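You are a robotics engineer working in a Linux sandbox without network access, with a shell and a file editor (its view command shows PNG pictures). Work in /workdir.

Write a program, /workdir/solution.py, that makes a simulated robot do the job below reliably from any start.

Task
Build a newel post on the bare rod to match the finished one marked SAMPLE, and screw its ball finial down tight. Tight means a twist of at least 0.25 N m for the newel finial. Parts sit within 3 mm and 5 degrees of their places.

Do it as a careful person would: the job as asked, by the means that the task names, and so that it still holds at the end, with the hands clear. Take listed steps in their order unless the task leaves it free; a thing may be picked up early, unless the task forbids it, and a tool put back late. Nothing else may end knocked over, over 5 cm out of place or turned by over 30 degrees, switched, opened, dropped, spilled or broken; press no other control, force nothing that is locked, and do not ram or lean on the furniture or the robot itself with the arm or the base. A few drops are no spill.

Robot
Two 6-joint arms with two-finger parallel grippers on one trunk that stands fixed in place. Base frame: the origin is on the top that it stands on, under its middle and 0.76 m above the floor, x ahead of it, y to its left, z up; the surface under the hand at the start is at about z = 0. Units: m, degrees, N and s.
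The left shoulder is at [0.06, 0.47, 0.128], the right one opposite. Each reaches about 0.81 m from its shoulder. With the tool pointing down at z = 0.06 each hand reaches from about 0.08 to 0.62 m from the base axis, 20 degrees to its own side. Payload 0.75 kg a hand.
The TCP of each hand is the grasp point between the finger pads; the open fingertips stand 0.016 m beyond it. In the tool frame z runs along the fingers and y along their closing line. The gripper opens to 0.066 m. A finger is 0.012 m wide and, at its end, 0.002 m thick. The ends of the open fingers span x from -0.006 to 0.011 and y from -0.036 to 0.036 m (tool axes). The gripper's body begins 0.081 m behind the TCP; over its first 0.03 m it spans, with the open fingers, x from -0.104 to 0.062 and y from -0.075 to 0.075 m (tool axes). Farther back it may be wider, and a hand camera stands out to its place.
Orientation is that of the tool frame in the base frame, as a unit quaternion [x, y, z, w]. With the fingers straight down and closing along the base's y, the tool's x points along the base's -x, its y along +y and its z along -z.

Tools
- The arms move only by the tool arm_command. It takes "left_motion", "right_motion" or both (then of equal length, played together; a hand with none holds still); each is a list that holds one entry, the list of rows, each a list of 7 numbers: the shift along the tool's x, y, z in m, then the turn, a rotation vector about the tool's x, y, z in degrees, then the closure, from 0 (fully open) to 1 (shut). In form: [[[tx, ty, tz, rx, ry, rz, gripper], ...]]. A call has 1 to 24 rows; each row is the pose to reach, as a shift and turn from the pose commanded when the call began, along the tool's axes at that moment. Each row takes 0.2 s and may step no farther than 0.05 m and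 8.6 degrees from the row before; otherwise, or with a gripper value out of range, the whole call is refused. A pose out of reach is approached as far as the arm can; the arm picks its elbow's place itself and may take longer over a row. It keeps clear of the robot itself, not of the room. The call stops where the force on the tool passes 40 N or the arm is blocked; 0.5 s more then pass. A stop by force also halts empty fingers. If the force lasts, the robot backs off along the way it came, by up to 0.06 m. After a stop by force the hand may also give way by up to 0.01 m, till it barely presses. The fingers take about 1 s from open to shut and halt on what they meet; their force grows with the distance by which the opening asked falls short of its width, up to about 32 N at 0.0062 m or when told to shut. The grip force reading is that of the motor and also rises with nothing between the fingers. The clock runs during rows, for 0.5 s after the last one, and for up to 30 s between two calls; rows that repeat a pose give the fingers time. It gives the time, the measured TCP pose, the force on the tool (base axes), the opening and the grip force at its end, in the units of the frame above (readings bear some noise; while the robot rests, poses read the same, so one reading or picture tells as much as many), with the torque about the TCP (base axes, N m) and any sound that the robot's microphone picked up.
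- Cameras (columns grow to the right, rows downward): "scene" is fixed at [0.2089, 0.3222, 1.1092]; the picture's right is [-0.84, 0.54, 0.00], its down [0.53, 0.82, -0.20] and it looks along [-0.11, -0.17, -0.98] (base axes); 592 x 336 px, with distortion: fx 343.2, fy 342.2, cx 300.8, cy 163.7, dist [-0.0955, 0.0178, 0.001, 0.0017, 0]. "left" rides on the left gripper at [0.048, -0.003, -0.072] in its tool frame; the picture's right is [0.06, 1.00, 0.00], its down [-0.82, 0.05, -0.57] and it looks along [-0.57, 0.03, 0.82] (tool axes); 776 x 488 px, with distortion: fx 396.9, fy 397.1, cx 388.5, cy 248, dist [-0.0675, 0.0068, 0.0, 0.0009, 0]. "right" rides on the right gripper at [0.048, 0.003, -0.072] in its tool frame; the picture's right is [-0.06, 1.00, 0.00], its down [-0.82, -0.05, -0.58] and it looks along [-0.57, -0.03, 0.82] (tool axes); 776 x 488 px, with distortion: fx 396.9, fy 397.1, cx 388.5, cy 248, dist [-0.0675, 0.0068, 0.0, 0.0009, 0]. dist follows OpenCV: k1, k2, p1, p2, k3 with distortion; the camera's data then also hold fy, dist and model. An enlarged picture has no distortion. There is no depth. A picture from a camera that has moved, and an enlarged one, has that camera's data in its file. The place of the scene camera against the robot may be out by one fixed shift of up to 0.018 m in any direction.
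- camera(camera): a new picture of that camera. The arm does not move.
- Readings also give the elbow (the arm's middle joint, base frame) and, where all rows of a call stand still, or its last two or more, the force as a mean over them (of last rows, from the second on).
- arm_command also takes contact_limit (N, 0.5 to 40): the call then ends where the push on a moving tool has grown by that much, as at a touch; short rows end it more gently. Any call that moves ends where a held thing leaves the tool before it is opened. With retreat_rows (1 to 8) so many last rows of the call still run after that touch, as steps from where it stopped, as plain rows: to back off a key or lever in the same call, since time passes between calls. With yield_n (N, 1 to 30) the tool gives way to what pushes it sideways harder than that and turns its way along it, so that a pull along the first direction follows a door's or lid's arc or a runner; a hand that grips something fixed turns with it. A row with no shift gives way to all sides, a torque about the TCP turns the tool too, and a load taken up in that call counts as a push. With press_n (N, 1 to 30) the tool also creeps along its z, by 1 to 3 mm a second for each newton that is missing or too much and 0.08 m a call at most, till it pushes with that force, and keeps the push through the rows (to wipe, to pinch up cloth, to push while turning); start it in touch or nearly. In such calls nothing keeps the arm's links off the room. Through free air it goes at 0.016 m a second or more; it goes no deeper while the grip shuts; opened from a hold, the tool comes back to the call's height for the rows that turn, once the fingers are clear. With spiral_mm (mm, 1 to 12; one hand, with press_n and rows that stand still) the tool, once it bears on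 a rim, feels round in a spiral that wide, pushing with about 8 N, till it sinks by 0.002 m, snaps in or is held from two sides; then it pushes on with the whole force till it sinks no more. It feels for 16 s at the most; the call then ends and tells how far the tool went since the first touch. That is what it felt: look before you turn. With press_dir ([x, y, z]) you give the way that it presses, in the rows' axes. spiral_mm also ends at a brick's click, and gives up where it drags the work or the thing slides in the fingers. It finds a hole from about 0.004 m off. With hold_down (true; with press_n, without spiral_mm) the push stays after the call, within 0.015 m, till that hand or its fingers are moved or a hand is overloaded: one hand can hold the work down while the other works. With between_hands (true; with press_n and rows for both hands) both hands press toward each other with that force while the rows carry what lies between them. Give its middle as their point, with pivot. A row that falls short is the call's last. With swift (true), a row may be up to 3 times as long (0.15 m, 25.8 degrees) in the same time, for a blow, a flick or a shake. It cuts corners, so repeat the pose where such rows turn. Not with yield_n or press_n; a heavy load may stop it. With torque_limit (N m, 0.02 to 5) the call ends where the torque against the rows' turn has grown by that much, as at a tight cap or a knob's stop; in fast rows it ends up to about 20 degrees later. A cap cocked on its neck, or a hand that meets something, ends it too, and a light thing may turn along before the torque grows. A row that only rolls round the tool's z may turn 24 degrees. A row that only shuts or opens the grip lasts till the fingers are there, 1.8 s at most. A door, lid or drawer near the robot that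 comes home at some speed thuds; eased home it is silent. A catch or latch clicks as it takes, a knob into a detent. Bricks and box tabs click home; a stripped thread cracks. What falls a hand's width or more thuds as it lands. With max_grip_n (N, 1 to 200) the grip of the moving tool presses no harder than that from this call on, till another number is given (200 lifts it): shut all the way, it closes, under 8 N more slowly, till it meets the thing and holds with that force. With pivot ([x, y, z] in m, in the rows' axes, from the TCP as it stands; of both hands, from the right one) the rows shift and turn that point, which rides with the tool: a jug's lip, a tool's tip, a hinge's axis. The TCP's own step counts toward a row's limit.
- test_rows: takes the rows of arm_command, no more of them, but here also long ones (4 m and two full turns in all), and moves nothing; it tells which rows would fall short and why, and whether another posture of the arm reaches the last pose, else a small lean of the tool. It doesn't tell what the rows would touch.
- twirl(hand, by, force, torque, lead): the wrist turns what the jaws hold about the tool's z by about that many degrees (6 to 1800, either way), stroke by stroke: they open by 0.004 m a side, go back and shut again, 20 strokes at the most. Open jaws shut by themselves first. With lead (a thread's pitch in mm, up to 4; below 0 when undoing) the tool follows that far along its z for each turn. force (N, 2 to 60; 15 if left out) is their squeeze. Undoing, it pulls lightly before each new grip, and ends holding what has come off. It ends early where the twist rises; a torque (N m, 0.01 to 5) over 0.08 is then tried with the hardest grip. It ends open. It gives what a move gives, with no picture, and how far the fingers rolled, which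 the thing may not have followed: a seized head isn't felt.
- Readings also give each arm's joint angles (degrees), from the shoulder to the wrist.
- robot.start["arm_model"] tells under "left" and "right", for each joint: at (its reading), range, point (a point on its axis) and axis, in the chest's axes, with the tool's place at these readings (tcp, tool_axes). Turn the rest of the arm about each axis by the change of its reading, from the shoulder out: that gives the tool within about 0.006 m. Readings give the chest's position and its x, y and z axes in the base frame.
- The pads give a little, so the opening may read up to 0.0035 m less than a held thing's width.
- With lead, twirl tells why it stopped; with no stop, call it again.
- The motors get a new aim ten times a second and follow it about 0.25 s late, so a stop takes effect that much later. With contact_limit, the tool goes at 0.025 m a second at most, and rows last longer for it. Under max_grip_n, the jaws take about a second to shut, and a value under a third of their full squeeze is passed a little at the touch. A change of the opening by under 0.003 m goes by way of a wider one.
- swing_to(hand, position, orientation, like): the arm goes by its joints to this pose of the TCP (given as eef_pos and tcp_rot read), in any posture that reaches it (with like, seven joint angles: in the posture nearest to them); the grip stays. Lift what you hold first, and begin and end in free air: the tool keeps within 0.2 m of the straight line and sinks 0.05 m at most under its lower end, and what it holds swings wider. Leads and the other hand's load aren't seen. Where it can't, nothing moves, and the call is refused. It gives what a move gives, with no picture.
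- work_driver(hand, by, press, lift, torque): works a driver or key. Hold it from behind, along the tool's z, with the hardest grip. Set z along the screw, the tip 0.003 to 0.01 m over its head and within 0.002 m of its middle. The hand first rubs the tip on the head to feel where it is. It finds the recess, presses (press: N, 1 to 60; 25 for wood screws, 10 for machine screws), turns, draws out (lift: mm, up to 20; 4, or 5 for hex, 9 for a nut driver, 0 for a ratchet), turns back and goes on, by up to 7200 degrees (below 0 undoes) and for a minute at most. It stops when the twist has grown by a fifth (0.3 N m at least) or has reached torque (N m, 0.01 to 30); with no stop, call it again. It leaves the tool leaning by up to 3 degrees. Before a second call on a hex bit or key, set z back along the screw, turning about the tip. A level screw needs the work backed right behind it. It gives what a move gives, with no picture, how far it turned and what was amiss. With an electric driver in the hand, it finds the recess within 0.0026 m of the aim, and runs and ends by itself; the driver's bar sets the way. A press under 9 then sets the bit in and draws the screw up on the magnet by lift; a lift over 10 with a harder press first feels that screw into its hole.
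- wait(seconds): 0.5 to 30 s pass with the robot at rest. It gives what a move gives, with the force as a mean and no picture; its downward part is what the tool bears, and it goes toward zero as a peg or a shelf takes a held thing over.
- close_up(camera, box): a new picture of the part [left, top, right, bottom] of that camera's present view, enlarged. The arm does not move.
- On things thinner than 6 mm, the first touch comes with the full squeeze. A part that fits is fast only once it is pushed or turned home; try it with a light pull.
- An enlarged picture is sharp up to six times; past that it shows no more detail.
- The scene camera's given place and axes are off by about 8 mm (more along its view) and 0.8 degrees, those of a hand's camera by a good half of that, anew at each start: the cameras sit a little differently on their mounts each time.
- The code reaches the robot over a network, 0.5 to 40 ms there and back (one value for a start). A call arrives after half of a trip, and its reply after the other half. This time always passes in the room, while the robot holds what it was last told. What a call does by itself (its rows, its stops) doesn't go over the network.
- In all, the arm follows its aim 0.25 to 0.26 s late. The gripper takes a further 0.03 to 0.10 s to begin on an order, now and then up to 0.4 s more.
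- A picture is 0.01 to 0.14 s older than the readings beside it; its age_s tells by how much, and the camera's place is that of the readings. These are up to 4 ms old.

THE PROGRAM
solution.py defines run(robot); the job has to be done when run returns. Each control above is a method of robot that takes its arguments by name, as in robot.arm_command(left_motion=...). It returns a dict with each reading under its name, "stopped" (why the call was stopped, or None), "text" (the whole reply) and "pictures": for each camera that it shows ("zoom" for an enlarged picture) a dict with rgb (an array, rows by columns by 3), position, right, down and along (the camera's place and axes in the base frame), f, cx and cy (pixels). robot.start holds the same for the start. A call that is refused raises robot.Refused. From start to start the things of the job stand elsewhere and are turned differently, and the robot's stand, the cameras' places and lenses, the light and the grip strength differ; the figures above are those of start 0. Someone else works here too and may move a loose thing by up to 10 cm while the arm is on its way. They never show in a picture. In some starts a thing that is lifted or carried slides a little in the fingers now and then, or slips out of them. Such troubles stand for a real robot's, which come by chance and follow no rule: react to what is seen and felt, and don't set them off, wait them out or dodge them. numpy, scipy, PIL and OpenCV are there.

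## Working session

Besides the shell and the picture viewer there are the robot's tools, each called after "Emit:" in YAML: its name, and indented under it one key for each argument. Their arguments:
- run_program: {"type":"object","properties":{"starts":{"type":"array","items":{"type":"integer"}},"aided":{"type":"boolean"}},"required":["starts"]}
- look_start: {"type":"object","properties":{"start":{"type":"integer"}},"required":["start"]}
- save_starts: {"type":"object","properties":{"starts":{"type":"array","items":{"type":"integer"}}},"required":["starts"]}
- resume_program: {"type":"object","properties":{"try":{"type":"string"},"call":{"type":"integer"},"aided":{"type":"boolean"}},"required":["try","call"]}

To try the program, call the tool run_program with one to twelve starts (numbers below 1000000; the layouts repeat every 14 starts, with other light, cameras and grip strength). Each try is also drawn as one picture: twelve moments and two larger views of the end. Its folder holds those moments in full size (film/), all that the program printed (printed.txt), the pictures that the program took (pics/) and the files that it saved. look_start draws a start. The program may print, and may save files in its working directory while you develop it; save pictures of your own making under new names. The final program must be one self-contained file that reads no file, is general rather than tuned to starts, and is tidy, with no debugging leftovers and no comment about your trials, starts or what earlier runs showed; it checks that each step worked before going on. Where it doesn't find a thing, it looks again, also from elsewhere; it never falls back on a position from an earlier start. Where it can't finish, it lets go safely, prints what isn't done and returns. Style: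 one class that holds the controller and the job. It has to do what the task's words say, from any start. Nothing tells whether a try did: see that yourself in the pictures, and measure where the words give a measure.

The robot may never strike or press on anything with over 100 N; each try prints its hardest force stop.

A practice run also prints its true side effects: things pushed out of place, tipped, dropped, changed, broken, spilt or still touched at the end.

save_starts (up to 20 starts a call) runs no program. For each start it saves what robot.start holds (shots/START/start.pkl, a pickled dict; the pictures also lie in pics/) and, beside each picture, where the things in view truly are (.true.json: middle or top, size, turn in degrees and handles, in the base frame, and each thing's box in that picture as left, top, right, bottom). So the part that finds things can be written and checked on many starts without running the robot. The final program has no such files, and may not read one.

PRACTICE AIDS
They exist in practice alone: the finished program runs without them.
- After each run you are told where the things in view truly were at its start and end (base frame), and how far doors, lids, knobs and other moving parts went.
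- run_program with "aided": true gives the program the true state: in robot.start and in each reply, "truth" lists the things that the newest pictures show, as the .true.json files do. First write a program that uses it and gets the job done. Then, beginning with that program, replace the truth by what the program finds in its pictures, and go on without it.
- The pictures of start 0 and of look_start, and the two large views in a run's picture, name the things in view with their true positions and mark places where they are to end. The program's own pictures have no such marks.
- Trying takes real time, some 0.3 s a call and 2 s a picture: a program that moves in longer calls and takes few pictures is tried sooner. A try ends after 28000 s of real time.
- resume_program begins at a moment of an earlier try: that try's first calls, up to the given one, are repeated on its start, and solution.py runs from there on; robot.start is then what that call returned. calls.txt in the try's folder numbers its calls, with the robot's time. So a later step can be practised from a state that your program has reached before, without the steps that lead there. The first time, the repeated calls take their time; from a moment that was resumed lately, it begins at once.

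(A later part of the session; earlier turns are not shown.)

```bash
cd /workdir && cat src/b_vision.py
```

```text
# ---------------------------------------------------------------- vision

def make_view(picture, position=None, axes=None, rgb=None):
    """A picture with its lens and the camera's pose; `blind` marks what the robot itself hides."""
    if axes is None:
        position = np.array(picture["position"], float)
        axes = np.stack([picture["right"], picture["down"], picture["along"]], 1)
        axes = Rotation.from_matrix(axes).as_matrix()
    if rgb is None:
        rgb = np.asarray(picture["rgb"], np.float32)
        rgb = rgb * np.float32(140 / max(np.percentile(rgb, 70), 20))
    smooth = cv2.GaussianBlur(rgb, (0, 0), 0.9)
    return SimpleNamespace(
        rgb=rgb, position=position, axes=axes, blind=np.zeros(rgb.shape[:2], np.uint8), fields={},
        focal=np.array([picture["f"], picture.get("fy", picture["f"])]),
        centre=np.array([picture["cx"], picture["cy"]]),
        dist=np.array(picture.get("dist", np.zeros(5)), float),
        gradient=[cv2.Sobel(smooth, -1, *order, ksize=3) / 8 for order in ((1, 0), (0, 1))])


def project(view, points):
    local = (points - view.position) @ view.axes
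    flat = np.clip(local[..., :2] / np.maximum(local[..., 2:], 1e-4), -1.6, 1.6)
    x, y = flat[..., 0], flat[..., 1]
    k1, k2, p1, p2 = view.dist[:4]
    r2 = x * x + y * y
    scale = 1 + k1 * r2 + k2 * r2 * r2
    bent = np.stack([x * scale + 2 * p1 * x * y + p2 * (r2 + 2 * x * x),
                     y * scale + p1 * (r2 + 2 * y * y) + 2 * p2 * x * y], -1)
    return bent * view.focal + view.centre


def sample(image, pixels, outside=0):
    """The image's values at an array of pixel positions."""
    flat = pixels.reshape(-1, 2).astype(np.float32)
    padded = np.vstack([flat, np.zeros((-len(flat) % 1024, 2), np.float32)]).reshape(-1, 1024, 2)
    values = cv2.remap(image, padded, None, cv2.INTER_LINEAR, borderValue=[outside] * 4)
    return values.reshape(-1, *image.shape[2:])[:len(flat)].reshape(*pixels.shape[:-1], *image.shape[2:])


def is_visible(view, pixels):
    return sample(view.blind, pixels, outside=1) == 0


def brassiness(rgb):
    """1 for the deep yellow of brass, 0 for steel and wood."""
    red, green, blue = np.moveaxis(rgb, -1, 0)
    return np.clip(((np.minimum(red, 1.3 * green) - blue) / (red + green + blue + 30) - 0.21) / 0.06, 0, 1)


def edge_field(rgb, blur):
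    """The picture's edges as vectors of length up to 1, whatever their contrast.

    A vector points at twice the angle of the edge's normal, so that it doesn't matter which
    side of the edge is the brighter.
    """
    def doubled_slope(width):
        smooth = cv2.GaussianBlur(rgb, (0, 0), width)
        slope = (cv2.Sobel(smooth, -1, 1, 0, ksize=3) + 1j * cv2.Sobel(smooth, -1, 0, 1, ksize=3)) / 8
        return (slope * slope).sum(2)

    sharp, soft = doubled_slope(blur), doubled_slope(3 * blur)
    nearby = cv2.dilate(np.abs(sharp), np.ones((2 * int(blur + 0.8) + 1,) * 2))
    field = sharp / (0.8 * nearby + 2 * np.abs(soft) + 20 / blur**2)
    return np.dstack([field.real, field.imag]).astype(np.float32)


def level_grid(centre, half, step, height):
    ticks = np.arange(-half, half + step / 2, step)
    x, y = np.meshgrid(centre[0] + ticks, centre[1] + ticks)
    return np.dstack([x, y, np.full_like(x, height)])


def circle_edges(centre, radius, count):
    """Points and tangents of a level circle."""
    angle = (np.arange(count) + 0.5) * 2 * np.pi / count
    out = np.stack([np.cos(angle), np.sin(angle), 0 * angle], 1)
    return np.hstack([np.asarray(centre) + radius * out, np.cross(UP, out)])


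def line_edges(start, end, count):
    start, end = np.asarray(start, float), np.asarray(end, float)
    points = start + (np.arange(count)[:, None] + 0.5) / count * (end - start)
    return np.hstack([points, np.tile(unit(end - start), (count, 1))])


def plate_edges():
    corners = np.array([[1, 1], [-1, 1], [-1, -1], [1, -1], [1, 1]])
    sides = [line_edges([*a, PLATE_TOP], [*b, PLATE_TOP], 20)
             for a, b in zip(PLATE_HALF * corners, PLATE_HALF * corners[1:])]
    bolts = [circle_edges([*c, PLATE_TOP], BOLT_RADIUS, 16) for c in BOLT_OFFSET * corners[:4]]
    return np.vstack(sides + bolts)


def rod_edges(camera, bare_from):
    """The flanks and the tip of the rod, as seen from a camera placed in the plate's axes."""
    distance = np.hypot(*camera[:2])
    spread = np.degrees(np.arccos(min(ROD_RADIUS / distance, 1)))
    feet = [ROD_RADIUS * heading(bearing(camera) + side * spread) for side in (-1, 1)]
    count = int(6 + 120 * (ROD_TOP - bare_from))
    flanks = [line_edges(foot + (bare_from + 0.003) * UP, foot + (ROD_TOP - 0.001) * UP, count)
              for foot in feet]
    return np.vstack(flanks + [circle_edges(ROD_TOP * UP, ROD_TIP_RADIUS, TIP_POINTS)])


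def part_edges(part, camera, spacing=0.003):
    """The silhouette and the crisp circles that a camera sees of a part, all in the part's axes."""
    outline = np.vstack([[0, part.outline[0, 1]], part.outline, [0, part.height]])
    runs = np.diff(outline, axis=0)
    normals = unit(runs[:, ::-1] * [1, -1])
    distance, toward = np.hypot(*camera[:2]), bearing(camera)
    least = 0.013 / np.linalg.norm(camera - part.height * UP)
    edges = [circle_edges(height * UP, radius, int(max(6.3 * radius, least) / spacing)) for radius, height in part.circles]
    for (radius, height), run, (out, up), before, ahead in zip(outline[1:], runs[1:], normals[1:], normals, runs):
        if (ahead[0] * run[1] - ahead[1] * run[0] > 0
                and all(np.hypot(radius - r, height - z) > 0.001 for r, z in part.circles)):
            corner = circle_edges(height * UP, radius, int(6.3 * radius / spacing))
            sight = np.stack([corner[:, :2] @ camera[:2] / radius - radius, 0 * corner[:, 0] + camera[2] - height], 1)
            edges.append(corner[(sight @ before) * (sight @ [out, up]) < 0])
        grazing = (radius * out - (camera[2] - height) * up) / (distance * out + 1e-9)
        if abs(grazing) < 1:
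            for side in (-1, 1):
                flank = heading(toward + side * np.degrees(np.arccos(grazing)))
                edges.append(line_edges(radius * flank + height * UP, (radius + run[0]) * flank + (height + run[1]) * UP,
                                        round(np.hypot(*run) / spacing)))
    return unhidden(np.vstack(edges), part, camera)


def unhidden(edges, part, camera):
    """The edges that the part doesn't hide from the camera."""
    rays = edges[:, None, :3] + np.geomspace(0.001, 0.25, 24)[:, None] * unit(camera - edges[:, None, :3])
    solid = np.interp(rays[..., 2], part.outline[:, 1], part.outline[:, 0], left=0, right=0) - 0.0003
    return edges[np.all(np.linalg.norm(rays[..., :2], axis=2) > solid, axis=1)]


def finger_edges(opening):
    outlines = [FINGER_OUTLINE * [1, side, 1] + [0, side * opening / 2, 0] for side in (-1, 1)]
    return np.vstack([line_edges(a, b, 14) for outline in outlines for a, b in zip(outline, outline[1:])])


def placed(edges, position, axes):
    return np.hstack([edges[:, :3] @ axes.T + position, edges[:, 3:] @ axes.T])


def edge_pixels(view, edges):
    """Where the edges lie in the picture, and their normals there."""
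    pixels = project(view, edges[:, :3])
    along = unit(project(view, edges[:, :3] + 1e-4 * edges[:, 3:]) - pixels)
    return pixels, along[:, ::-1] * [1, -1]


def match_edges(view, pixels, normals, reach):
    """The offset along each normal to the best edge within reach, and whether there is one."""
    offsets = np.arange(-reach - 3, reach + 3.01, 0.25)
    probes = pixels[:, None] + offsets[:, None] * normals[:, None]
    probes = probes + np.multiply.outer([-1.3, 0, 1.3], normals[:, None, ::-1] * [1, -1])
    dx, dy = (sample(gradient, probes).mean(0) for gradient in view.gradient)
    nx, ny = normals[:, None, :1], normals[:, None, 1:]
    across = np.linalg.norm(dx * nx + dy * ny, axis=2)
    aligned = across > 1.5 * np.linalg.norm(dy * nx - dx * ny, axis=2)
    centre = across[:, 12:-12]
    peak = (centre >= across[:, 11:-13]) & (centre > across[:, 13:-11]) & aligned[:, 12:-12]
    crispness = centre - (across[:, :-24] + across[:, 24:]) / 3
    offsets = offsets[12:-12]
    worth = peak * np.sqrt(np.clip(crispness - 1, 0, 20)) * np.exp(-(offsets / reach) ** 2)
    return offsets[worth.argmax(1)], worth.max(1) > 0


def fit_pose(view, model, position, axes, position_doubt, angle_doubt, reaches=(6, 4, 3, 2, 2), pivot=None):
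    """Move a model until its edges lie on the picture's. The doubts say how far it may go.

    The model is a function of the camera's place in the model's axes. The result's `support`
    is the share of the visible edges that the picture confirms.
    """
    pivot = np.zeros(3) if pivot is None else pivot
    doubt = np.r_[np.broadcast_to(position_doubt, 3), np.broadcast_to(angle_doubt, 3)]

    def pose(x):
        moved = from_rotvec(x[3:] * doubt[3:]) @ axes
        return position + x[:3] * doubt[:3] + (axes - moved) @ pivot, moved

    def misfit(x):
        origin, moved = pose(x)
        error = ((project(view, points @ moved.T + origin) - targets) * normals).sum(1)
        soft = np.sign(error) * np.sqrt(np.log1p((error / scale) ** 2)) * scale
        return np.r_[soft / 1.2, x]

    x = np.zeros(6)
    for reach in reaches:
        origin, moved = pose(x)
        edges = model((view.position - origin) @ moved)
        pixels, normals = edge_pixels(view, placed(edges, origin, moved))
        visible = is_visible(view, pixels)
        offsets, found = match_edges(view, pixels, normals, reach)
        found &= visible
        points, normals, scale = edges[found, :3], normals[found], reach / 3
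        targets = pixels[found] + offsets[found, None] * normals
        x = least_squares(misfit, x, diff_step=None, max_nfev=12).x
    origin, moved = pose(x)
    confirmed = found & (np.abs(offsets) < 1.3)
    return SimpleNamespace(position=origin, axes=moved, confirmed=confirmed, visible=visible,
                           support=confirmed.sum() / max(visible.sum(), 0.4 * len(visible)))


def edge_agreement(view, edges, points, blur=1.5):
    """How well the picture bears out each edge, from -1 to 1, if it is moved to these points."""
    if blur not in view.fields:
        view.fields[blur] = edge_field(view.rgb, blur) * (view.blind == 0)[..., None]
    _, normals = edge_pixels(view, edges)
    wanted = (normals[:, 0] + 1j * normals[:, 1]) ** 2
    found = sample(view.fields[blur], project(view, points))
    return found[..., 0] * wanted.real + found[..., 1] * wanted.imag


def best_shift(view, edges, shifts, blur=1.5):
    """Of these shifts of the edges, the one that suits the picture best, with its score."""
    scores = edge_agreement(view, edges, edges[:, :3] + shifts[:, None], blur).mean(1)
    return shifts[scores.argmax()], scores.max()


def fit_part(view, part, position, search, depth):
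    """Fit a standing part to a view, within `search` sideways and `depth` up or down."""
    def shifted(start, half, step, blur):
        count = 2 * int(half / step) + 1
        edges = placed(part_edges(part, view.position - start, 0.004), start, np.eye(3))
        shift, score = best_shift(view, edges, box_points((-half, half), (-half, half), (0, 0), (count, count, 1)), blur)
        return score, start + shift

    sight = position + part.grip * UP - view.position
    pixel = np.linalg.norm(sight) / view.focal[0]
    if search > 20 * pixel:
        position = shifted(position, search, 3 * pixel, 3.0)[1]
    swell = depth * part.radius / np.linalg.norm(sight) / pixel
    rises = np.linspace(-depth, depth, 2 * int(np.ceil(swell / 2)) + 1)
    guesses = [shifted(position + rise * sight / sight[2], min(search, 20 * pixel), 1.5 * pixel, 1.5) for rise in rises]
    fits = [fit_pose(view, lambda camera: part_edges(part, camera), start, np.eye(3), (0.003, 0.003, 0.002), (0.3, 0.3, 0.01), (3, 2, 2))
            for _, start in sorted(guesses, key=lambda guess: -guess[0])[:3]]
    return max(fits, key=lambda fit: fit.support)


def fit_post(view, position, axes, stack, doubt):
    """Fit the plate and its rod to a view, tilting them by about `doubt` degrees at the most.

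    The result's `tip` is the top of the rod, and `rod_support` how well the picture shows it.
    """
    def plate(camera):
        return unhidden(plate_edges(), stacked(stack), camera)

    def rod(camera):
        return rod_edges(camera, top_of(stack))

    fit = fit_pose(view, plate, position, axes, (0.03, 0.03, 0.007 * doubt), (doubt, doubt, 4), (8, 6, 4, 3))
    edges = rod((view.position - fit.position) @ fit.axes)
    flanks = len(edges) - TIP_POINTS
    beyond = [line_edges(flank[:3] * [1, 1, 0] + (ROD_TOP + 0.005) * UP, flank[:3] * [1, 1, 0] + (ROD_TOP + 0.02) * UP, 5)
              for flank in edges[[0, flanks - 1]]]
    weights = np.r_[np.full(flanks, 1 / max(flanks, 30)), np.full(TIP_POINTS, 1 / TIP_POINTS), np.full(10, -0.04)]
    edges = np.vstack([edges, *beyond])
    half = min(0.008 * doubt, 0.016)
    shifts = box_points((-half, half), (-half, half), (0, 0), (2 * int(half / 0.0005) + 1,) * 2 + (1,))
    standing = placed(edges, fit.position, fit.axes)
    points = standing[:, :3] + shifts[:, None] * edges[:, 2:3] / ROD_TOP
    shift = shifts[(edge_agreement(view, standing, points) @ weights).argmax()]
    axes = from_rotvec(np.degrees(np.cross(UP, shift) / ROD_TOP)) @ fit.axes
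    fit = fit_pose(view, lambda camera: np.vstack([plate(camera), rod(camera)]), fit.position, axes,
                   (0.01, 0.01, 0.007 * doubt), (doubt / 2, doubt / 2, 2), (4, 3, 2, 2))
    fit.rod_support = fit.confirmed[-TIP_POINTS - flanks:] @ weights[:-10] / weights[:-10].sum()
    fit.tip = fit.position + ROD_TOP * fit.axes[:, 2]
    return fit


def peaks(scores, count, spacing):
    """The indices of the highest places of a map, at least `spacing` cells apart."""
    tops = scores >= cv2.dilate(scores, np.ones((2 * spacing + 1,) * 2))
    return sorted(zip(*np.nonzero(tops & (scores > 0))), key=lambda cell: -scores[cell])[:count]


def search_plates(view, centre, half):
    """The two most plate-like places within `half` of the centre, as (position, yaw)."""
    step, size = 0.002, 56
    grid = level_grid(centre, half + size * step, step, PLATE_TOP)
    pixels = project(view, grid)
    seen = cv2.erode(is_visible(view, pixels).astype(np.uint8), np.ones((5, 5)))
    field = edge_field(sample(view.rgb, pixels), 1.2) * seen[..., None]
    poses, maps = list(itertools.product(range(0, 90, 3), (0.96, 1.0, 1.04))), []
    for yaw, scale in poses:
        edges = placed(plate_edges(), np.zeros(3), turn("z", yaw))
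        cells = np.round(edges[:, :2] * scale / step).astype(int) + size
        wanted = -(edges[:, 3] + 1j * edges[:, 4]) ** 2
        template = np.zeros((2 * size + 1, 2 * size + 1, 2), np.float32)
        np.add.at(template, (cells[:, 1], cells[:, 0]), np.stack([wanted.real, wanted.imag], 1))
        maps.append(cv2.matchTemplate(field, template, cv2.TM_CCORR))
    best = np.argmax(maps, axis=0)
    return [(grid[row + size, column + size] * [1, 1, 0], poses[best[row, column]][0])
            for row, column in peaks(np.max(maps, axis=0), 2, 30)]


def is_post(fit):
    return fit is not None and fit.support > 0.6 and fit.rod_support > 0.55


def find_post(view, centre, half, stack, doubt):
    """The fit of the plate whose rod carries just this stack, or None if the view doesn't show it."""
    for position, yaw in search_plates(view, centre, half):
        fit = fit_post(view, position, turn("z", yaw), stack, doubt)
        if is_post(fit):
            return fit
    return None


def find_plates(view, centre, half):
    """The fits of the plates near the centre, whatever stands on them."""
    fits = [fit_pose(view, lambda camera: plate_edges(), position, turn("z", yaw), 0.02, 1, (8, 6, 4, 3))
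            for position, yaw in search_plates(view, centre, half)]
    return [fit for fit in fits if fit.support > 0.6]


def find_label(view, centre, half):
    """The middle of the sample's red label, if it lies within `half` of the centre."""
    step = 0.002
    grid = level_grid(centre, half, step, PLATE_TOP)
    red, green, blue = np.moveaxis(sample(view.rgb, project(view, grid)), -1, 0)
    mask = ((red > 2.2 * np.maximum(green, blue)) & (red > 70)).astype(np.uint8)
    count, labels = cv2.connectedComponents(cv2.morphologyEx(mask, cv2.MORPH_CLOSE, np.ones((7, 7))))
    blobs = [grid[labels == label] for label in range(1, count)]
    blobs = [blob for blob in blobs if 0.0004 < len(blob) * step**2 < 0.0025]
    return max(blobs, key=len).mean(0) * [1, 1, 0] if blobs else None


def warmth(view):
    """How much redder than the bench each pixel is: below -0.1 for steel that mirrors the ceiling."""
    if "warmth" not in view.fields:
        smooth = cv2.GaussianBlur(view.rgb, (0, 0), 1.5) + 8
        ratio = np.log(smooth[..., 0] / smooth[..., 2])
        view.fields["warmth"] = ratio - np.median(ratio[(view.blind == 0) & (smooth.mean(2) > 70)])
    return view.fields["warmth"]


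def metal_share(view, part, position):
    """The share of a standing part's top that has the colour of its metal, seen from above."""
    top = sample(warmth(view), project(view, circle_edges(position + part.height * UP, 0.0105, 24)[:, :3]))
    return np.mean(top > 0.3 if part.brass else top < -0.04)


def evidence_for(view, part, position):
    """The length of the part's edges that a view from above bears out, less what it belies."""
    spacing = 0.002
    edges = placed(part_edges(part, view.position - position, spacing), position, np.eye(3))
    edges = edges[is_visible(view, project(view, edges[:, :3]))]
    length = spacing * (edge_agreement(view, edges, edges[:, :3], 1.0) - 0.2).sum()
    if not part.circles:
        length += 0.04 * glint(view, part, position)
    return length * colour_match(view, part, position) * min(2 * metal_share(view, part, position), 1)


def glint(view, part, position):
    """From 0 to 1, how clearly the middle of a polished ball mirrors a lamp while its rim stays dull."""
    rings = np.stack([circle_edges(position + part.grip * UP, share * part.radius, 40)[:, :3]
                      for share in (0.1, 0.2, 0.3, 0.4, 0.5, 0.8)])
    light = sample(view.rgb, project(view, rings)).mean(2)
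    return np.clip(light[:-1].max() / (np.percentile(light[-1], 80) + 1) - 1, 0, 1)


def colour_match(view, part, position):
    """From 1 where the part's body shows the colour of its metal to 0 where it shows the other's."""
    sight = unit(view.position - position)
    across = unit(np.cross(sight, heading(30)))
    ring = circle_edges(np.zeros(3), part.radius, 40)[:, :2] @ [across, np.cross(sight, across)]
    points = position + part.grip * UP + np.multiply.outer([0.6, 0.75, 0.9], ring)
    brass = brassiness(sample(view.rgb, project(view, points))).mean(1).max()
    return np.clip(brass / 0.4 if part.brass else (0.6 - brass) / 0.3, 0, 1)


def find_parts(view, names, centre, half, taken):
    """The evidence for each named part within `half` of the centre, and its place. Some places are taken."""
    grid = level_grid(centre, half, 0.002, BOARD_TOP)
    spots, claims = list(taken), {}
    for name in names:
        part = PARTS[name]
        rings = np.vstack([circle_edges(height * UP, radius, 20)
                           for radius, height in part.circles[:2] + [(part.radius, part.grip)]])
        scores = edge_agreement(view, placed(rings, centre, np.eye(3)), grid[:, :, None] + rings[:, :3]).mean(2)
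        tint = cv2.blur(sample(warmth(view), project(view, grid + part.height * UP)), (11, 11))
        scores = (scores + 1) * (tint > 0.2 if part.brass else tint < -0.02)
        for cell in peaks(scores.astype(np.float32), 10, 12):
            guess = grid[cell]
            spot = next((i for i, other in enumerate(spots) if np.linalg.norm((guess - other)[:2]) < 0.03), len(spots))
            if spot == len(spots):
                spots.append(guess)
            claims[name, spot] = max(claims.get((name, spot), (0, None)), locate_part(view, part, guess), key=lambda claim: claim[0])
    table = np.array([[claims.get((name, spot), [0])[0] for spot in range(len(taken), len(spots))] for name in names])
    return {names[row]: claims[names[row], len(taken) + column]
            for row, column in zip(*linear_sum_assignment(table, maximize=True)) if table[row, column] > FAINT}


def locate_part(view, part, guess):
    """The evidence for a part near the guess, on the board or on the bench, and its place."""
    sight = guess + part.height * UP - view.position
    places = [guess + (floor - guess[2]) * sight / sight[2] for floor in (BOARD_TOP, 0.0)]
    shifts = box_points((-0.004, 0.004), (-0.004, 0.004), (0, 0), (17, 17, 1))
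    places = [place + best_shift(view, placed(part_edges(part, view.position - place), place, np.eye(3)), shifts, 1.0)[0] for place in places]
    return max(evidence_for(view, part, place) for place in places), places[0]


def read_order(view, foot, axes):
    """The order of the parts on a finished post, by the outline and the colour at every height."""
    names = [name for name in PARTS if name != FINIAL]
    camera = (view.position - foot) @ axes

    @functools.cache
    def merit(name, below):
        part, height = PARTS[name], top_of(below) * UP
        edges = part_edges(turned_part(part.outline, [], 0.0), camera - height, 0.001)
        across = np.abs(edges[:, :3] @ unit(np.cross(UP, camera))) > 0.9 * np.hypot(*edges[:, :2].T)
        flanks = placed(edges[across], foot + axes @ height, axes)
        agreement = edge_agreement(view, flanks, flanks[:, :3]).mean()
        front = box_points((0, 0), (-0.008, 0.008), (0.003, part.height - 0.003), (1, 5, 9)) + height
        front = (front + [0.8 * part.radius, 0, 0]) @ (axes @ turn("z", bearing(camera))).T + foot
        brass = brassiness(sample(view.rgb, project(view, front))).mean()
        return part.height * (agreement + 0.5 * (brass if part.brass else -brass))

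    best = max(itertools.permutations(names),
               key=lambda order: sum(merit(name, frozenset(order[:i])) for i, name in enumerate(order)))
    return [*best, FINIAL]


def fit_sample(view, plate):
    """The order of the parts on a finished post, and the share of its outline that then fits."""
    ball, top = PARTS[FINIAL], top_of(PARTS) - PARTS[FINIAL].height
    seat = plate.position + top * plate.axes[:, 2]
    edges = placed(part_edges(ball, view.position - seat), seat, np.eye(3))
    shift, _ = best_shift(view, edges, np.outer(np.linspace(-0.012, 0.012, 49), view.axes[:, 0]))
    axes = from_rotvec(np.degrees(np.cross(UP, shift)) / top) @ plate.axes
    order = read_order(view, plate.position, axes)
    fit = fit_pose(view, lambda camera: np.vstack([plate_edges(), part_edges(stacked(order), camera)]),
                   plate.position, axes, 0.005, 1, (4, 3, 2))
    return order, fit.confirmed[len(plate_edges()):].mean()


def side_axes(view, point):
    """Level toward the camera, level across its sight, and up, as the rows of a matrix."""
    toward = unit((view.position - point) * [1, 1, 0])
    return np.stack([toward, np.cross(UP, toward), UP])


def side_shifts(view, point, half, step):
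    """Shifts across the sight of a camera that looks from the side."""
    count = 2 * int(half / step) + 1
    return box_points((0, 0), (-half, half), (-half, half), (1, count, count)) @ side_axes(view, point)


def fit_tip(view, tip, stack):
    """Fit the top of the rod to an enlarged view from the side. Its `position` is the tip's."""
    def stub(camera):
        return placed(rod_edges(camera + ROD_TOP * UP, max(top_of(stack), ROD_TOP - 0.035)), -ROD_TOP * UP, np.eye(3))

    edges = placed(stub(view.position - tip), tip, np.eye(3))
    shift, _ = best_shift(view, edges, side_shifts(view, tip, 0.004, 0.0003), 2.0)
    return fit_pose(view, stub, tip + shift, np.eye(3), 0.001, 0.2, (5, 4, 3))


def fit_from_side(view, part, position, axes, slide, tilt):
    """Fit a part to an enlarged view from the side, if it may have slid and tilted this far."""
    middle, toward = part.grip * UP, side_axes(view, position)[0]
    shifts, guesses = side_shifts(view, position, slide, 0.0005), []
    for angle in np.arange(-tilt, tilt + 0.1, 2):
        tilted = from_rotvec(angle * toward) @ axes
        start = position + (axes - tilted) @ middle
        edges = placed(part_edges(part, (view.position - start) @ tilted, 0.002), start, tilted)
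        shift, score = best_shift(view, edges, shifts, 2.0)
        guesses.append((score - 0.002 * abs(angle) - 3 * np.linalg.norm(shift), start + shift, tilted))
    _, start, tilted = max(guesses, key=lambda guess: guess[0])
    return fit_pose(view, lambda camera: part_edges(part, camera, 0.0015), start, tilted,
                    0.001, 0.7, (5, 4, 3), middle)
```

```bash
cd /workdir && cat src/c_ctrl.py
```

```text
# ---------------------------------------------------------------- the controller and the job

class NewelBuilder:
    """Drives the robot and builds the post. A step that fails raises RuntimeError."""

    def __init__(self, robot):
        self.robot = robot
        self.readings = robot.start
        self.arms = [self.describe_arm(hand) for hand in ("left", "right")]
        self.rod = None             # where the plate with the rod was seen last
        self.sample = None          # where the sample stands
        self.order = list(PARTS)    # the sample's parts from the bottom up, once it has been read
        self.loose = {}             # where the parts that are still to be fitted stand
        self.stack = []             # the parts on the rod, from the bottom up

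    def describe_arm(self, hand):
        model, picture = self.robot.start["arm_model"][hand], self.robot.start["pictures"][hand]
        tcp, tool = np.array(self.readings[hand + "_eef_pos"]), np.array(model["tool_axes"]).T
        shoulder = np.add(self.readings["chest position"], model["point"][1])
        camera = make_view(picture)
        return SimpleNamespace(
            hand=hand, shoulder=shoulder, side=np.sign(shoulder[1]), sense=np.sign(model["axis"][0][2]),
            command=(tcp, tool), closure=0.0, trend=np.zeros(6), offsets=np.zeros(6),
            lag=np.stack([JOINT_SAG, JOINT_PLAY], 1),
            lag_doubt=np.array([np.diag([0.2, 0.03 + 0.15 * play]) ** 2 for play in JOINT_PLAY]),
            mount=tool.T @ (camera.position - tcp), mount_axes=tool.T @ camera.axes,
            mount_twist=np.zeros(3), post=None, held=None)

    def other(self, arm):
        return self.arms[arm is self.arms[0]]

    def nearest_arm(self, point):
        return min(self.arms, key=lambda arm: np.linalg.norm(arm.shoulder - point))

    # ------------------------------------------------------------ commanding the soft arms

    def call(self, control, **arguments):
        try:
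            reply = getattr(self.robot, control)(**arguments)
        except self.robot.Refused as refusal:
            raise RuntimeError(f"{control} was refused: {refusal}") from refusal
        if "left_eef_pos" in reply:
            self.readings = reply
        return reply

    def reading(self, arm, name):
        return np.array(self.readings[f"{arm.hand}_{name}"], float)

    def joints(self, arm):
        """The joint readings, made finer with the TCP reading."""
        coarse = np.delete(self.reading(arm, "joint angles"), 2)
        fine = inverse_kinematics(arm, self.reading(arm, "eef_pos"), forward_kinematics(arm, coarse)[1])
        return fine if fine is not None and np.abs(fine - coarse).max() < 2 else coarse

    def pose(self, arm):
        """Where the TCP truly is, as far as the calibration knows."""
        return forward_kinematics(arm, self.joints(arm) + arm.offsets)

    def aim(self, arm, q, point, axes):
        """The joint readings of a pose, and the command that gets there from q against friction."""
        goal = inverse_kinematics(arm, point, axes)
        if goal is None:
            raise RuntimeError(f"the {arm.hand} arm can't reach {np.round(point, 3)}")
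        goal = goal - arm.offsets
        arm.trend = np.where(np.abs(goal - q) > 0.03, np.sign(goal - q), arm.trend)
        return goal, goal + arm.lag[:, 0] + arm.trend * arm.lag[:, 1]

    def learn_lag(self, arm, before):
        """Update each joint's sag and play from the move just made, as a Kalman filter does."""
        q, commanded = self.joints(arm), inverse_kinematics(arm, *arm.command)
        if commanded is None or np.abs(commanded - q).max() > 12:
            return
        for joint, (lag, doubt) in enumerate(zip(arm.lag, arm.lag_doubt)):
            share = np.array([1.0, arm.trend[joint]])
            surprise = commanded[joint] - q[joint] - share @ lag
            sliding = (q[joint] - before[joint]) * arm.trend[joint] > 0.08
            if sliding or surprise * arm.trend[joint] > 0:
                gain = doubt @ share / (share @ doubt @ share + JOINT_SCATTER[joint] ** 2)
                lag += gain * surprise
                doubt -= np.outer(gain, share @ doubt)

    def doubt_sag(self, arm, distance):
        """The sag changes with the posture, and with the load as if the hand had gone some way."""
        arm.lag_doubt[:, 0, 0] += (distance * SAG_PER_METRE) ** 2 + 0.02**2

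    def send(self, arm, poses, **options):
        """Command a run of poses as rows. Gives the reason if the robot stopped short."""
        rows, last = [], arm.command
        for pose in poses:
            rows += straight_line(last, pose, 0.048, 8.3)
            last = pose
        for first in range(0, len(rows), 24):
            batch, (origin, frame) = rows[first:first + 24], arm.command
            motion = [np.r_[frame.T @ (point - origin), to_rotvec(frame.T @ axes), arm.closure].tolist()
                      for point, axes in batch]
            stopped = self.call("arm_command", **{arm.hand + "_motion": [motion]}, **options)["stopped"]
            arm.command = forward_kinematics(arm, self.joints(arm)) if stopped else batch[-1]
            if stopped:
                return stopped
        return None

    def follow(self, arm, path, free=True):
        """Take the true TCP through these poses. In free air the arm's sag is learnt on the way."""
        q = start = self.joints(arm)
        commands = []
        for pose in path:
            q, command = self.aim(arm, q, *pose)
            commands.append(forward_kinematics(arm, command))
        self.doubt_sag(arm, min(np.linalg.norm(path[-1][0] - self.pose(arm)[0]), 0.2))
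        stopped = self.send(arm, commands)
        if arm.held and self.reading(arm, "gripper_width") < arm.held.width - 0.008:
            name, arm.held = arm.held.name, None
            raise RuntimeError(f"the {name} slipped out of the fingers")
        if stopped:
            raise RuntimeError(f"the {arm.hand} arm was stopped: {stopped}")
        if free:
            self.learn_lag(arm, start)

    def move(self, arm, point, axes, step=0.025, free=True):
        self.follow(arm, straight_line(self.pose(arm), (point, axes), step, 6.0), free)

    def settle(self, arm, point, axes, tolerance=0.0007):
        """Move to a pose close by and correct until the readings agree with it sideways."""
        for _ in range(4):
            self.move(arm, point, axes, 0.005)
            if np.linalg.norm((self.pose(arm)[0] - point) * [1, 1, 0.3]) < tolerance:
                break

    def set_jaws(self, arm, opening, force=200):
        """Open or shut the jaws where the hand is, and give the opening that they come to."""
        arm.closure = float(np.clip(1 - opening / FULL_OPENING, 0, 1))
        self.send(arm, [arm.command] * 4, max_grip_n=force)
        return float(self.reading(arm, "gripper_width"))

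    # ------------------------------------------------------------ keeping clear

    def obstacles(self, but=None):
        """Everything known to stand on the bench, as upright cylinders."""
        posts = [(*place[:2], PARTS[name].radius, place[2] + PARTS[name].height)
                 for name, place in self.loose.items() if name != but]
        if self.sample is not None:
            posts.append((*self.sample[:2], POST_RADIUS, top_of(PARTS)))
        if self.rod is not None and but != "post":
            posts += [(*self.rod[:2], ROD_RADIUS, ROD_TOP), (*self.rod[:2], POST_RADIUS, top_of(self.stack))]
        return np.array(posts + ROBOT_POSTS)

    def room(self, arm, pose, opening=None, but=None):
        """How far the arm, and what it holds, stays from everything else at this pose."""
        q = inverse_kinematics(arm, *pose, margin=3.0)
        if q is None:
            return -1.0
        opening = (1 - arm.closure) * FULL_OPENING if opening is None else opening
        front = finger_points(arm.held.width if arm.held else opening)
        if arm.held:
            front = np.vstack([front, surface_points(PARTS[arm.held.name]) @ arm.held.axes.T + arm.held.position])
        body, front = (points @ pose[1].T + pose[0] for points in (HAND_BODY, front))
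        posts, links = self.obstacles(but), link_points(arm, q)
        other = self.other(arm)
        tcp, tool = self.pose(other)
        neighbour = np.vstack([link_points(other, self.joints(other) + other.offsets), HAND_BODY[::3] @ tool.T + tcp])
        return min(gap_to_posts(body, posts), gap_to_posts(front, posts), body[:, 2].min() - BOARD_TOP,
                   gap_to_posts(links, posts) - LINK_RADIUS,
                   cdist(np.vstack([body, front, links]), neighbour).min() - LINK_RADIUS)

    def travel(self, arm, point, axes):
        """Go by the joints to a pose in free air, in as wide an arc as it takes to keep clear."""
        start, goal = self.joints(arm) + arm.offsets, inverse_kinematics(arm, point, axes)
        if goal is None:
            raise RuntimeError(f"the {arm.hand} arm can't reach {np.round(point, 3)}")
        t = np.linspace(0, 1, int(np.linalg.norm(goal - start) / 7) + 4)[1:, None]
        wanted = min(0.03, self.room(arm, (point, axes)), max(self.room(arm, self.pose(arm)), 0.01)) - 0.003
        bulges = sorted(itertools.product((0, -15, 15), (0, -10, -25, 15), (0, -15, -35, 20)), key=np.linalg.norm)
        best = None, 0.003
        for bulge in bulges:
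            path = [forward_kinematics(arm, q) for q in start + t * (goal - start) + 4 * t * (1 - t) * [*bulge, 0, 0, 0]]
            room = min(self.room(arm, pose) for pose in path)
            best = max(best, (path, room), key=lambda plan: plan[1])
            if room > wanted:
                break
        if best[0] is None:
            raise RuntimeError(f"the {arm.hand} arm has no clear way to {np.round(point, 3)}")
        self.follow(arm, best[0])

    def rise(self, arm, height):
        """Lift the hand straight up to this height, or as far as it reaches."""
        point, axes = self.pose(arm)
        path = straight_line((point, axes), (np.array([*point[:2], max(height, point[2])]), axes), 0.02, 6.0)
        path = list(itertools.takewhile(lambda pose: inverse_kinematics(arm, *pose, margin=3.0) is not None, path))
        if path:
            self.follow(arm, path)

    def park(self, arm):
        self.travel(arm, np.array([arm.shoulder[0] + 0.3, arm.shoulder[1], CLEAR_HEIGHT]), leaning_tool(180, 0))

    # ------------------------------------------------------------ looking

    def camera_pose(self, arm, q, offsets, twist):
        tcp, tool = forward_kinematics(arm, q + offsets)
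        tips = np.array([PAD_X, 0, 0.016])
        mount = tips + from_rotvec(twist) @ (arm.mount - tips)
        return tcp + tool @ mount, tool @ from_rotvec(twist) @ arm.mount_axes

    def calibrated(self, arm, picture):
        """A picture from the hand's camera as a view at its true pose, with the fingers masked."""
        q = self.joints(arm)
        view = make_view(picture, *self.camera_pose(arm, q, arm.offsets, arm.mount_twist))
        view.q, (tcp, tool) = q, self.pose(arm)
        opening = float(self.reading(arm, "gripper_width"))
        for side in (-1, 1):
            outline = FINGER_OUTLINE * [1, side, 1] + [0, side * opening / 2, 0]
            a, b, c, d = project(view, outline @ tool.T + tcp)
            far = 2 * view.focal[0]
            corners = np.array([b + far * unit(a - b), b, c, c + far * unit(d - c)])
            cv2.fillPoly(view.blind, [corners.round().astype(np.int32)], 1)
        view.blind = cv2.dilate(view.blind, np.ones((9, 9), np.uint8))
        return view

    def look(self, arm):
        return self.calibrated(arm, self.call("camera", camera=arm.hand)["pictures"][arm.hand])

    def look_closely(self, arm, point, half):
        """An enlarged view of what lies within `half` of the point."""
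        lens = make_view(self.robot.start["pictures"][arm.hand],
                         *self.camera_pose(arm, self.joints(arm), arm.offsets, arm.mount_twist))
        size = np.array(lens.blind.shape[::-1])
        reach = half * lens.focal[0] / np.linalg.norm(point - lens.position)
        middle = np.clip(project(lens, point), reach, size - reach)
        box = [int(edge) for edge in (*(middle - reach), *(middle + reach))]
        return self.calibrated(arm, self.call("close_up", camera=arm.hand, box=box)["pictures"]["zoom"])

    def viewing_pose(self, arm, target, distance, lean, azimuth):
        """The pose whose camera has the target in the middle of its picture."""
        tool = leaning_tool(azimuth, lean)
        return target - tool @ (arm.mount + distance * arm.mount_axes[:, 2]), tool

    def go_to_first(self, arm, poses, room=0.025):
        """Travel to the first of these poses that has room."""
        pose = next((pose for pose in poses if self.room(arm, pose) > room), None)
        if pose is None:
            raise RuntimeError(f"the {arm.hand} hand has no room to look from")
        self.travel(arm, *pose)

    def look_down(self, arm, target, distance, lean, twist):
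        """Look at a place from above, the fingers turned by about `twist` from the arm toward the back."""
        if np.linalg.norm((self.pose(self.other(arm))[0] - target)[:2]) < 0.19:
            self.park(self.other(arm))
        azimuth = bearing(target - arm.shoulder) - arm.side * twist
        self.go_to_first(arm, (self.viewing_pose(arm, target, distance + farther, lean, azimuth + change)
                               for farther in (0, 0.04, 0.08) for change in fan(15, 90)))
        return self.look(arm)

    def look_across(self, arm, foot, azimuth):
        """Look at a post from the side, from about this bearing."""
        self.go_to_first(arm, (self.viewing_pose(arm, foot + 0.14 * UP, 0.32, -34, azimuth + change)
                               for change in fan(10, 120)))
        return self.look(arm)

    # ------------------------------------------------------------ calibrating

    def calibrate(self, arm):
        """Find the arm's joint offsets and its camera's mount from three views of the plate."""
        for shift in (0, 20, -20, 40):
            views, fits = [], []
            for distance, lean, twist in ((0.41, 40, 25), (0.38, 45, 70), (0.37, 25, 45)):
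                view = self.look_down(arm, self.rod, distance, lean, twist + shift)
                fit = find_post(view, self.rod, 0.16, self.stack, 4)
                if fit:
                    views.append(view)
                    fits.append(fit)
                    self.rod = fit.position * [1, 1, 0]
            if len(fits) == 3:
                self.calibrate_mount(arm, views)
                if self.calibrate_joints(arm, views, fits):
                    return
        raise RuntimeError(f"the {arm.hand} hand's views of the plate don't agree")

    def calibrate_mount(self, arm, views):
        """Find where the camera sits on the hand from the open fingers, which are dark in every view."""
        darkest = np.minimum(np.max([view.rgb for view in views], axis=0), 110)
        view = make_view(self.robot.start["pictures"][arm.hand], arm.mount, arm.mount_axes, darkest)
        edges = finger_edges(float(self.reading(arm, "gripper_width")))
        shifts = box_points((-0.015, 0.015), (-0.015, 0.015), (-0.015, 0.015), (37, 37, 16)) @ view.axes.T
        shift, _ = best_shift(view, edges, shifts, 3.0)
        fit = fit_pose(view, lambda camera: edges, shift, np.eye(3), 0.003, 0.5, (6, 4, 3, 2), PINCH)
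        if fit.support > 0.6:
            arm.mount, arm.mount_axes = fit.axes.T @ (arm.mount - fit.position), fit.axes.T @ arm.mount_axes

    def calibrate_joints(self, arm, views, fits):
        """Fit the joints' offsets to views of a plate that stood still. Says whether they agree."""
        first = bearing(fits[0].axes[:, 0])

        def misfit(x):
            plate, flat = np.array([x[9], x[10], 0]) / 1000, turn("z", x[11])
            errors = [x[:3] / 0.7, x[3:6] / 3, x[6:9] / 0.4]
            for view, fit in zip(views, fits):
                seen = fit.axes @ turn("z", 90 * np.round((first - bearing(fit.axes[:, 0])) / 90))
                position, axes = self.camera_pose(arm, view.q, x[:6], x[6:9])
                errors += [(plate + flat @ seen.T @ (view.position - fit.position) - position) / 0.0015,
                           to_rotvec(flat @ seen.T @ view.axes @ axes.T) / 0.3]
            return np.concatenate(errors)

        best = least_squares(misfit, np.r_[arm.offsets, arm.mount_twist, 1000 * self.rod[:2], first])
        agreed = np.abs(best.fun).max() < 3.5
        if agreed:
            arm.offsets, arm.mount_twist = best.x[:6], best.x[6:9]
            self.rod = np.array([*best.x[9:11], 0]) / 1000
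        return agreed
```

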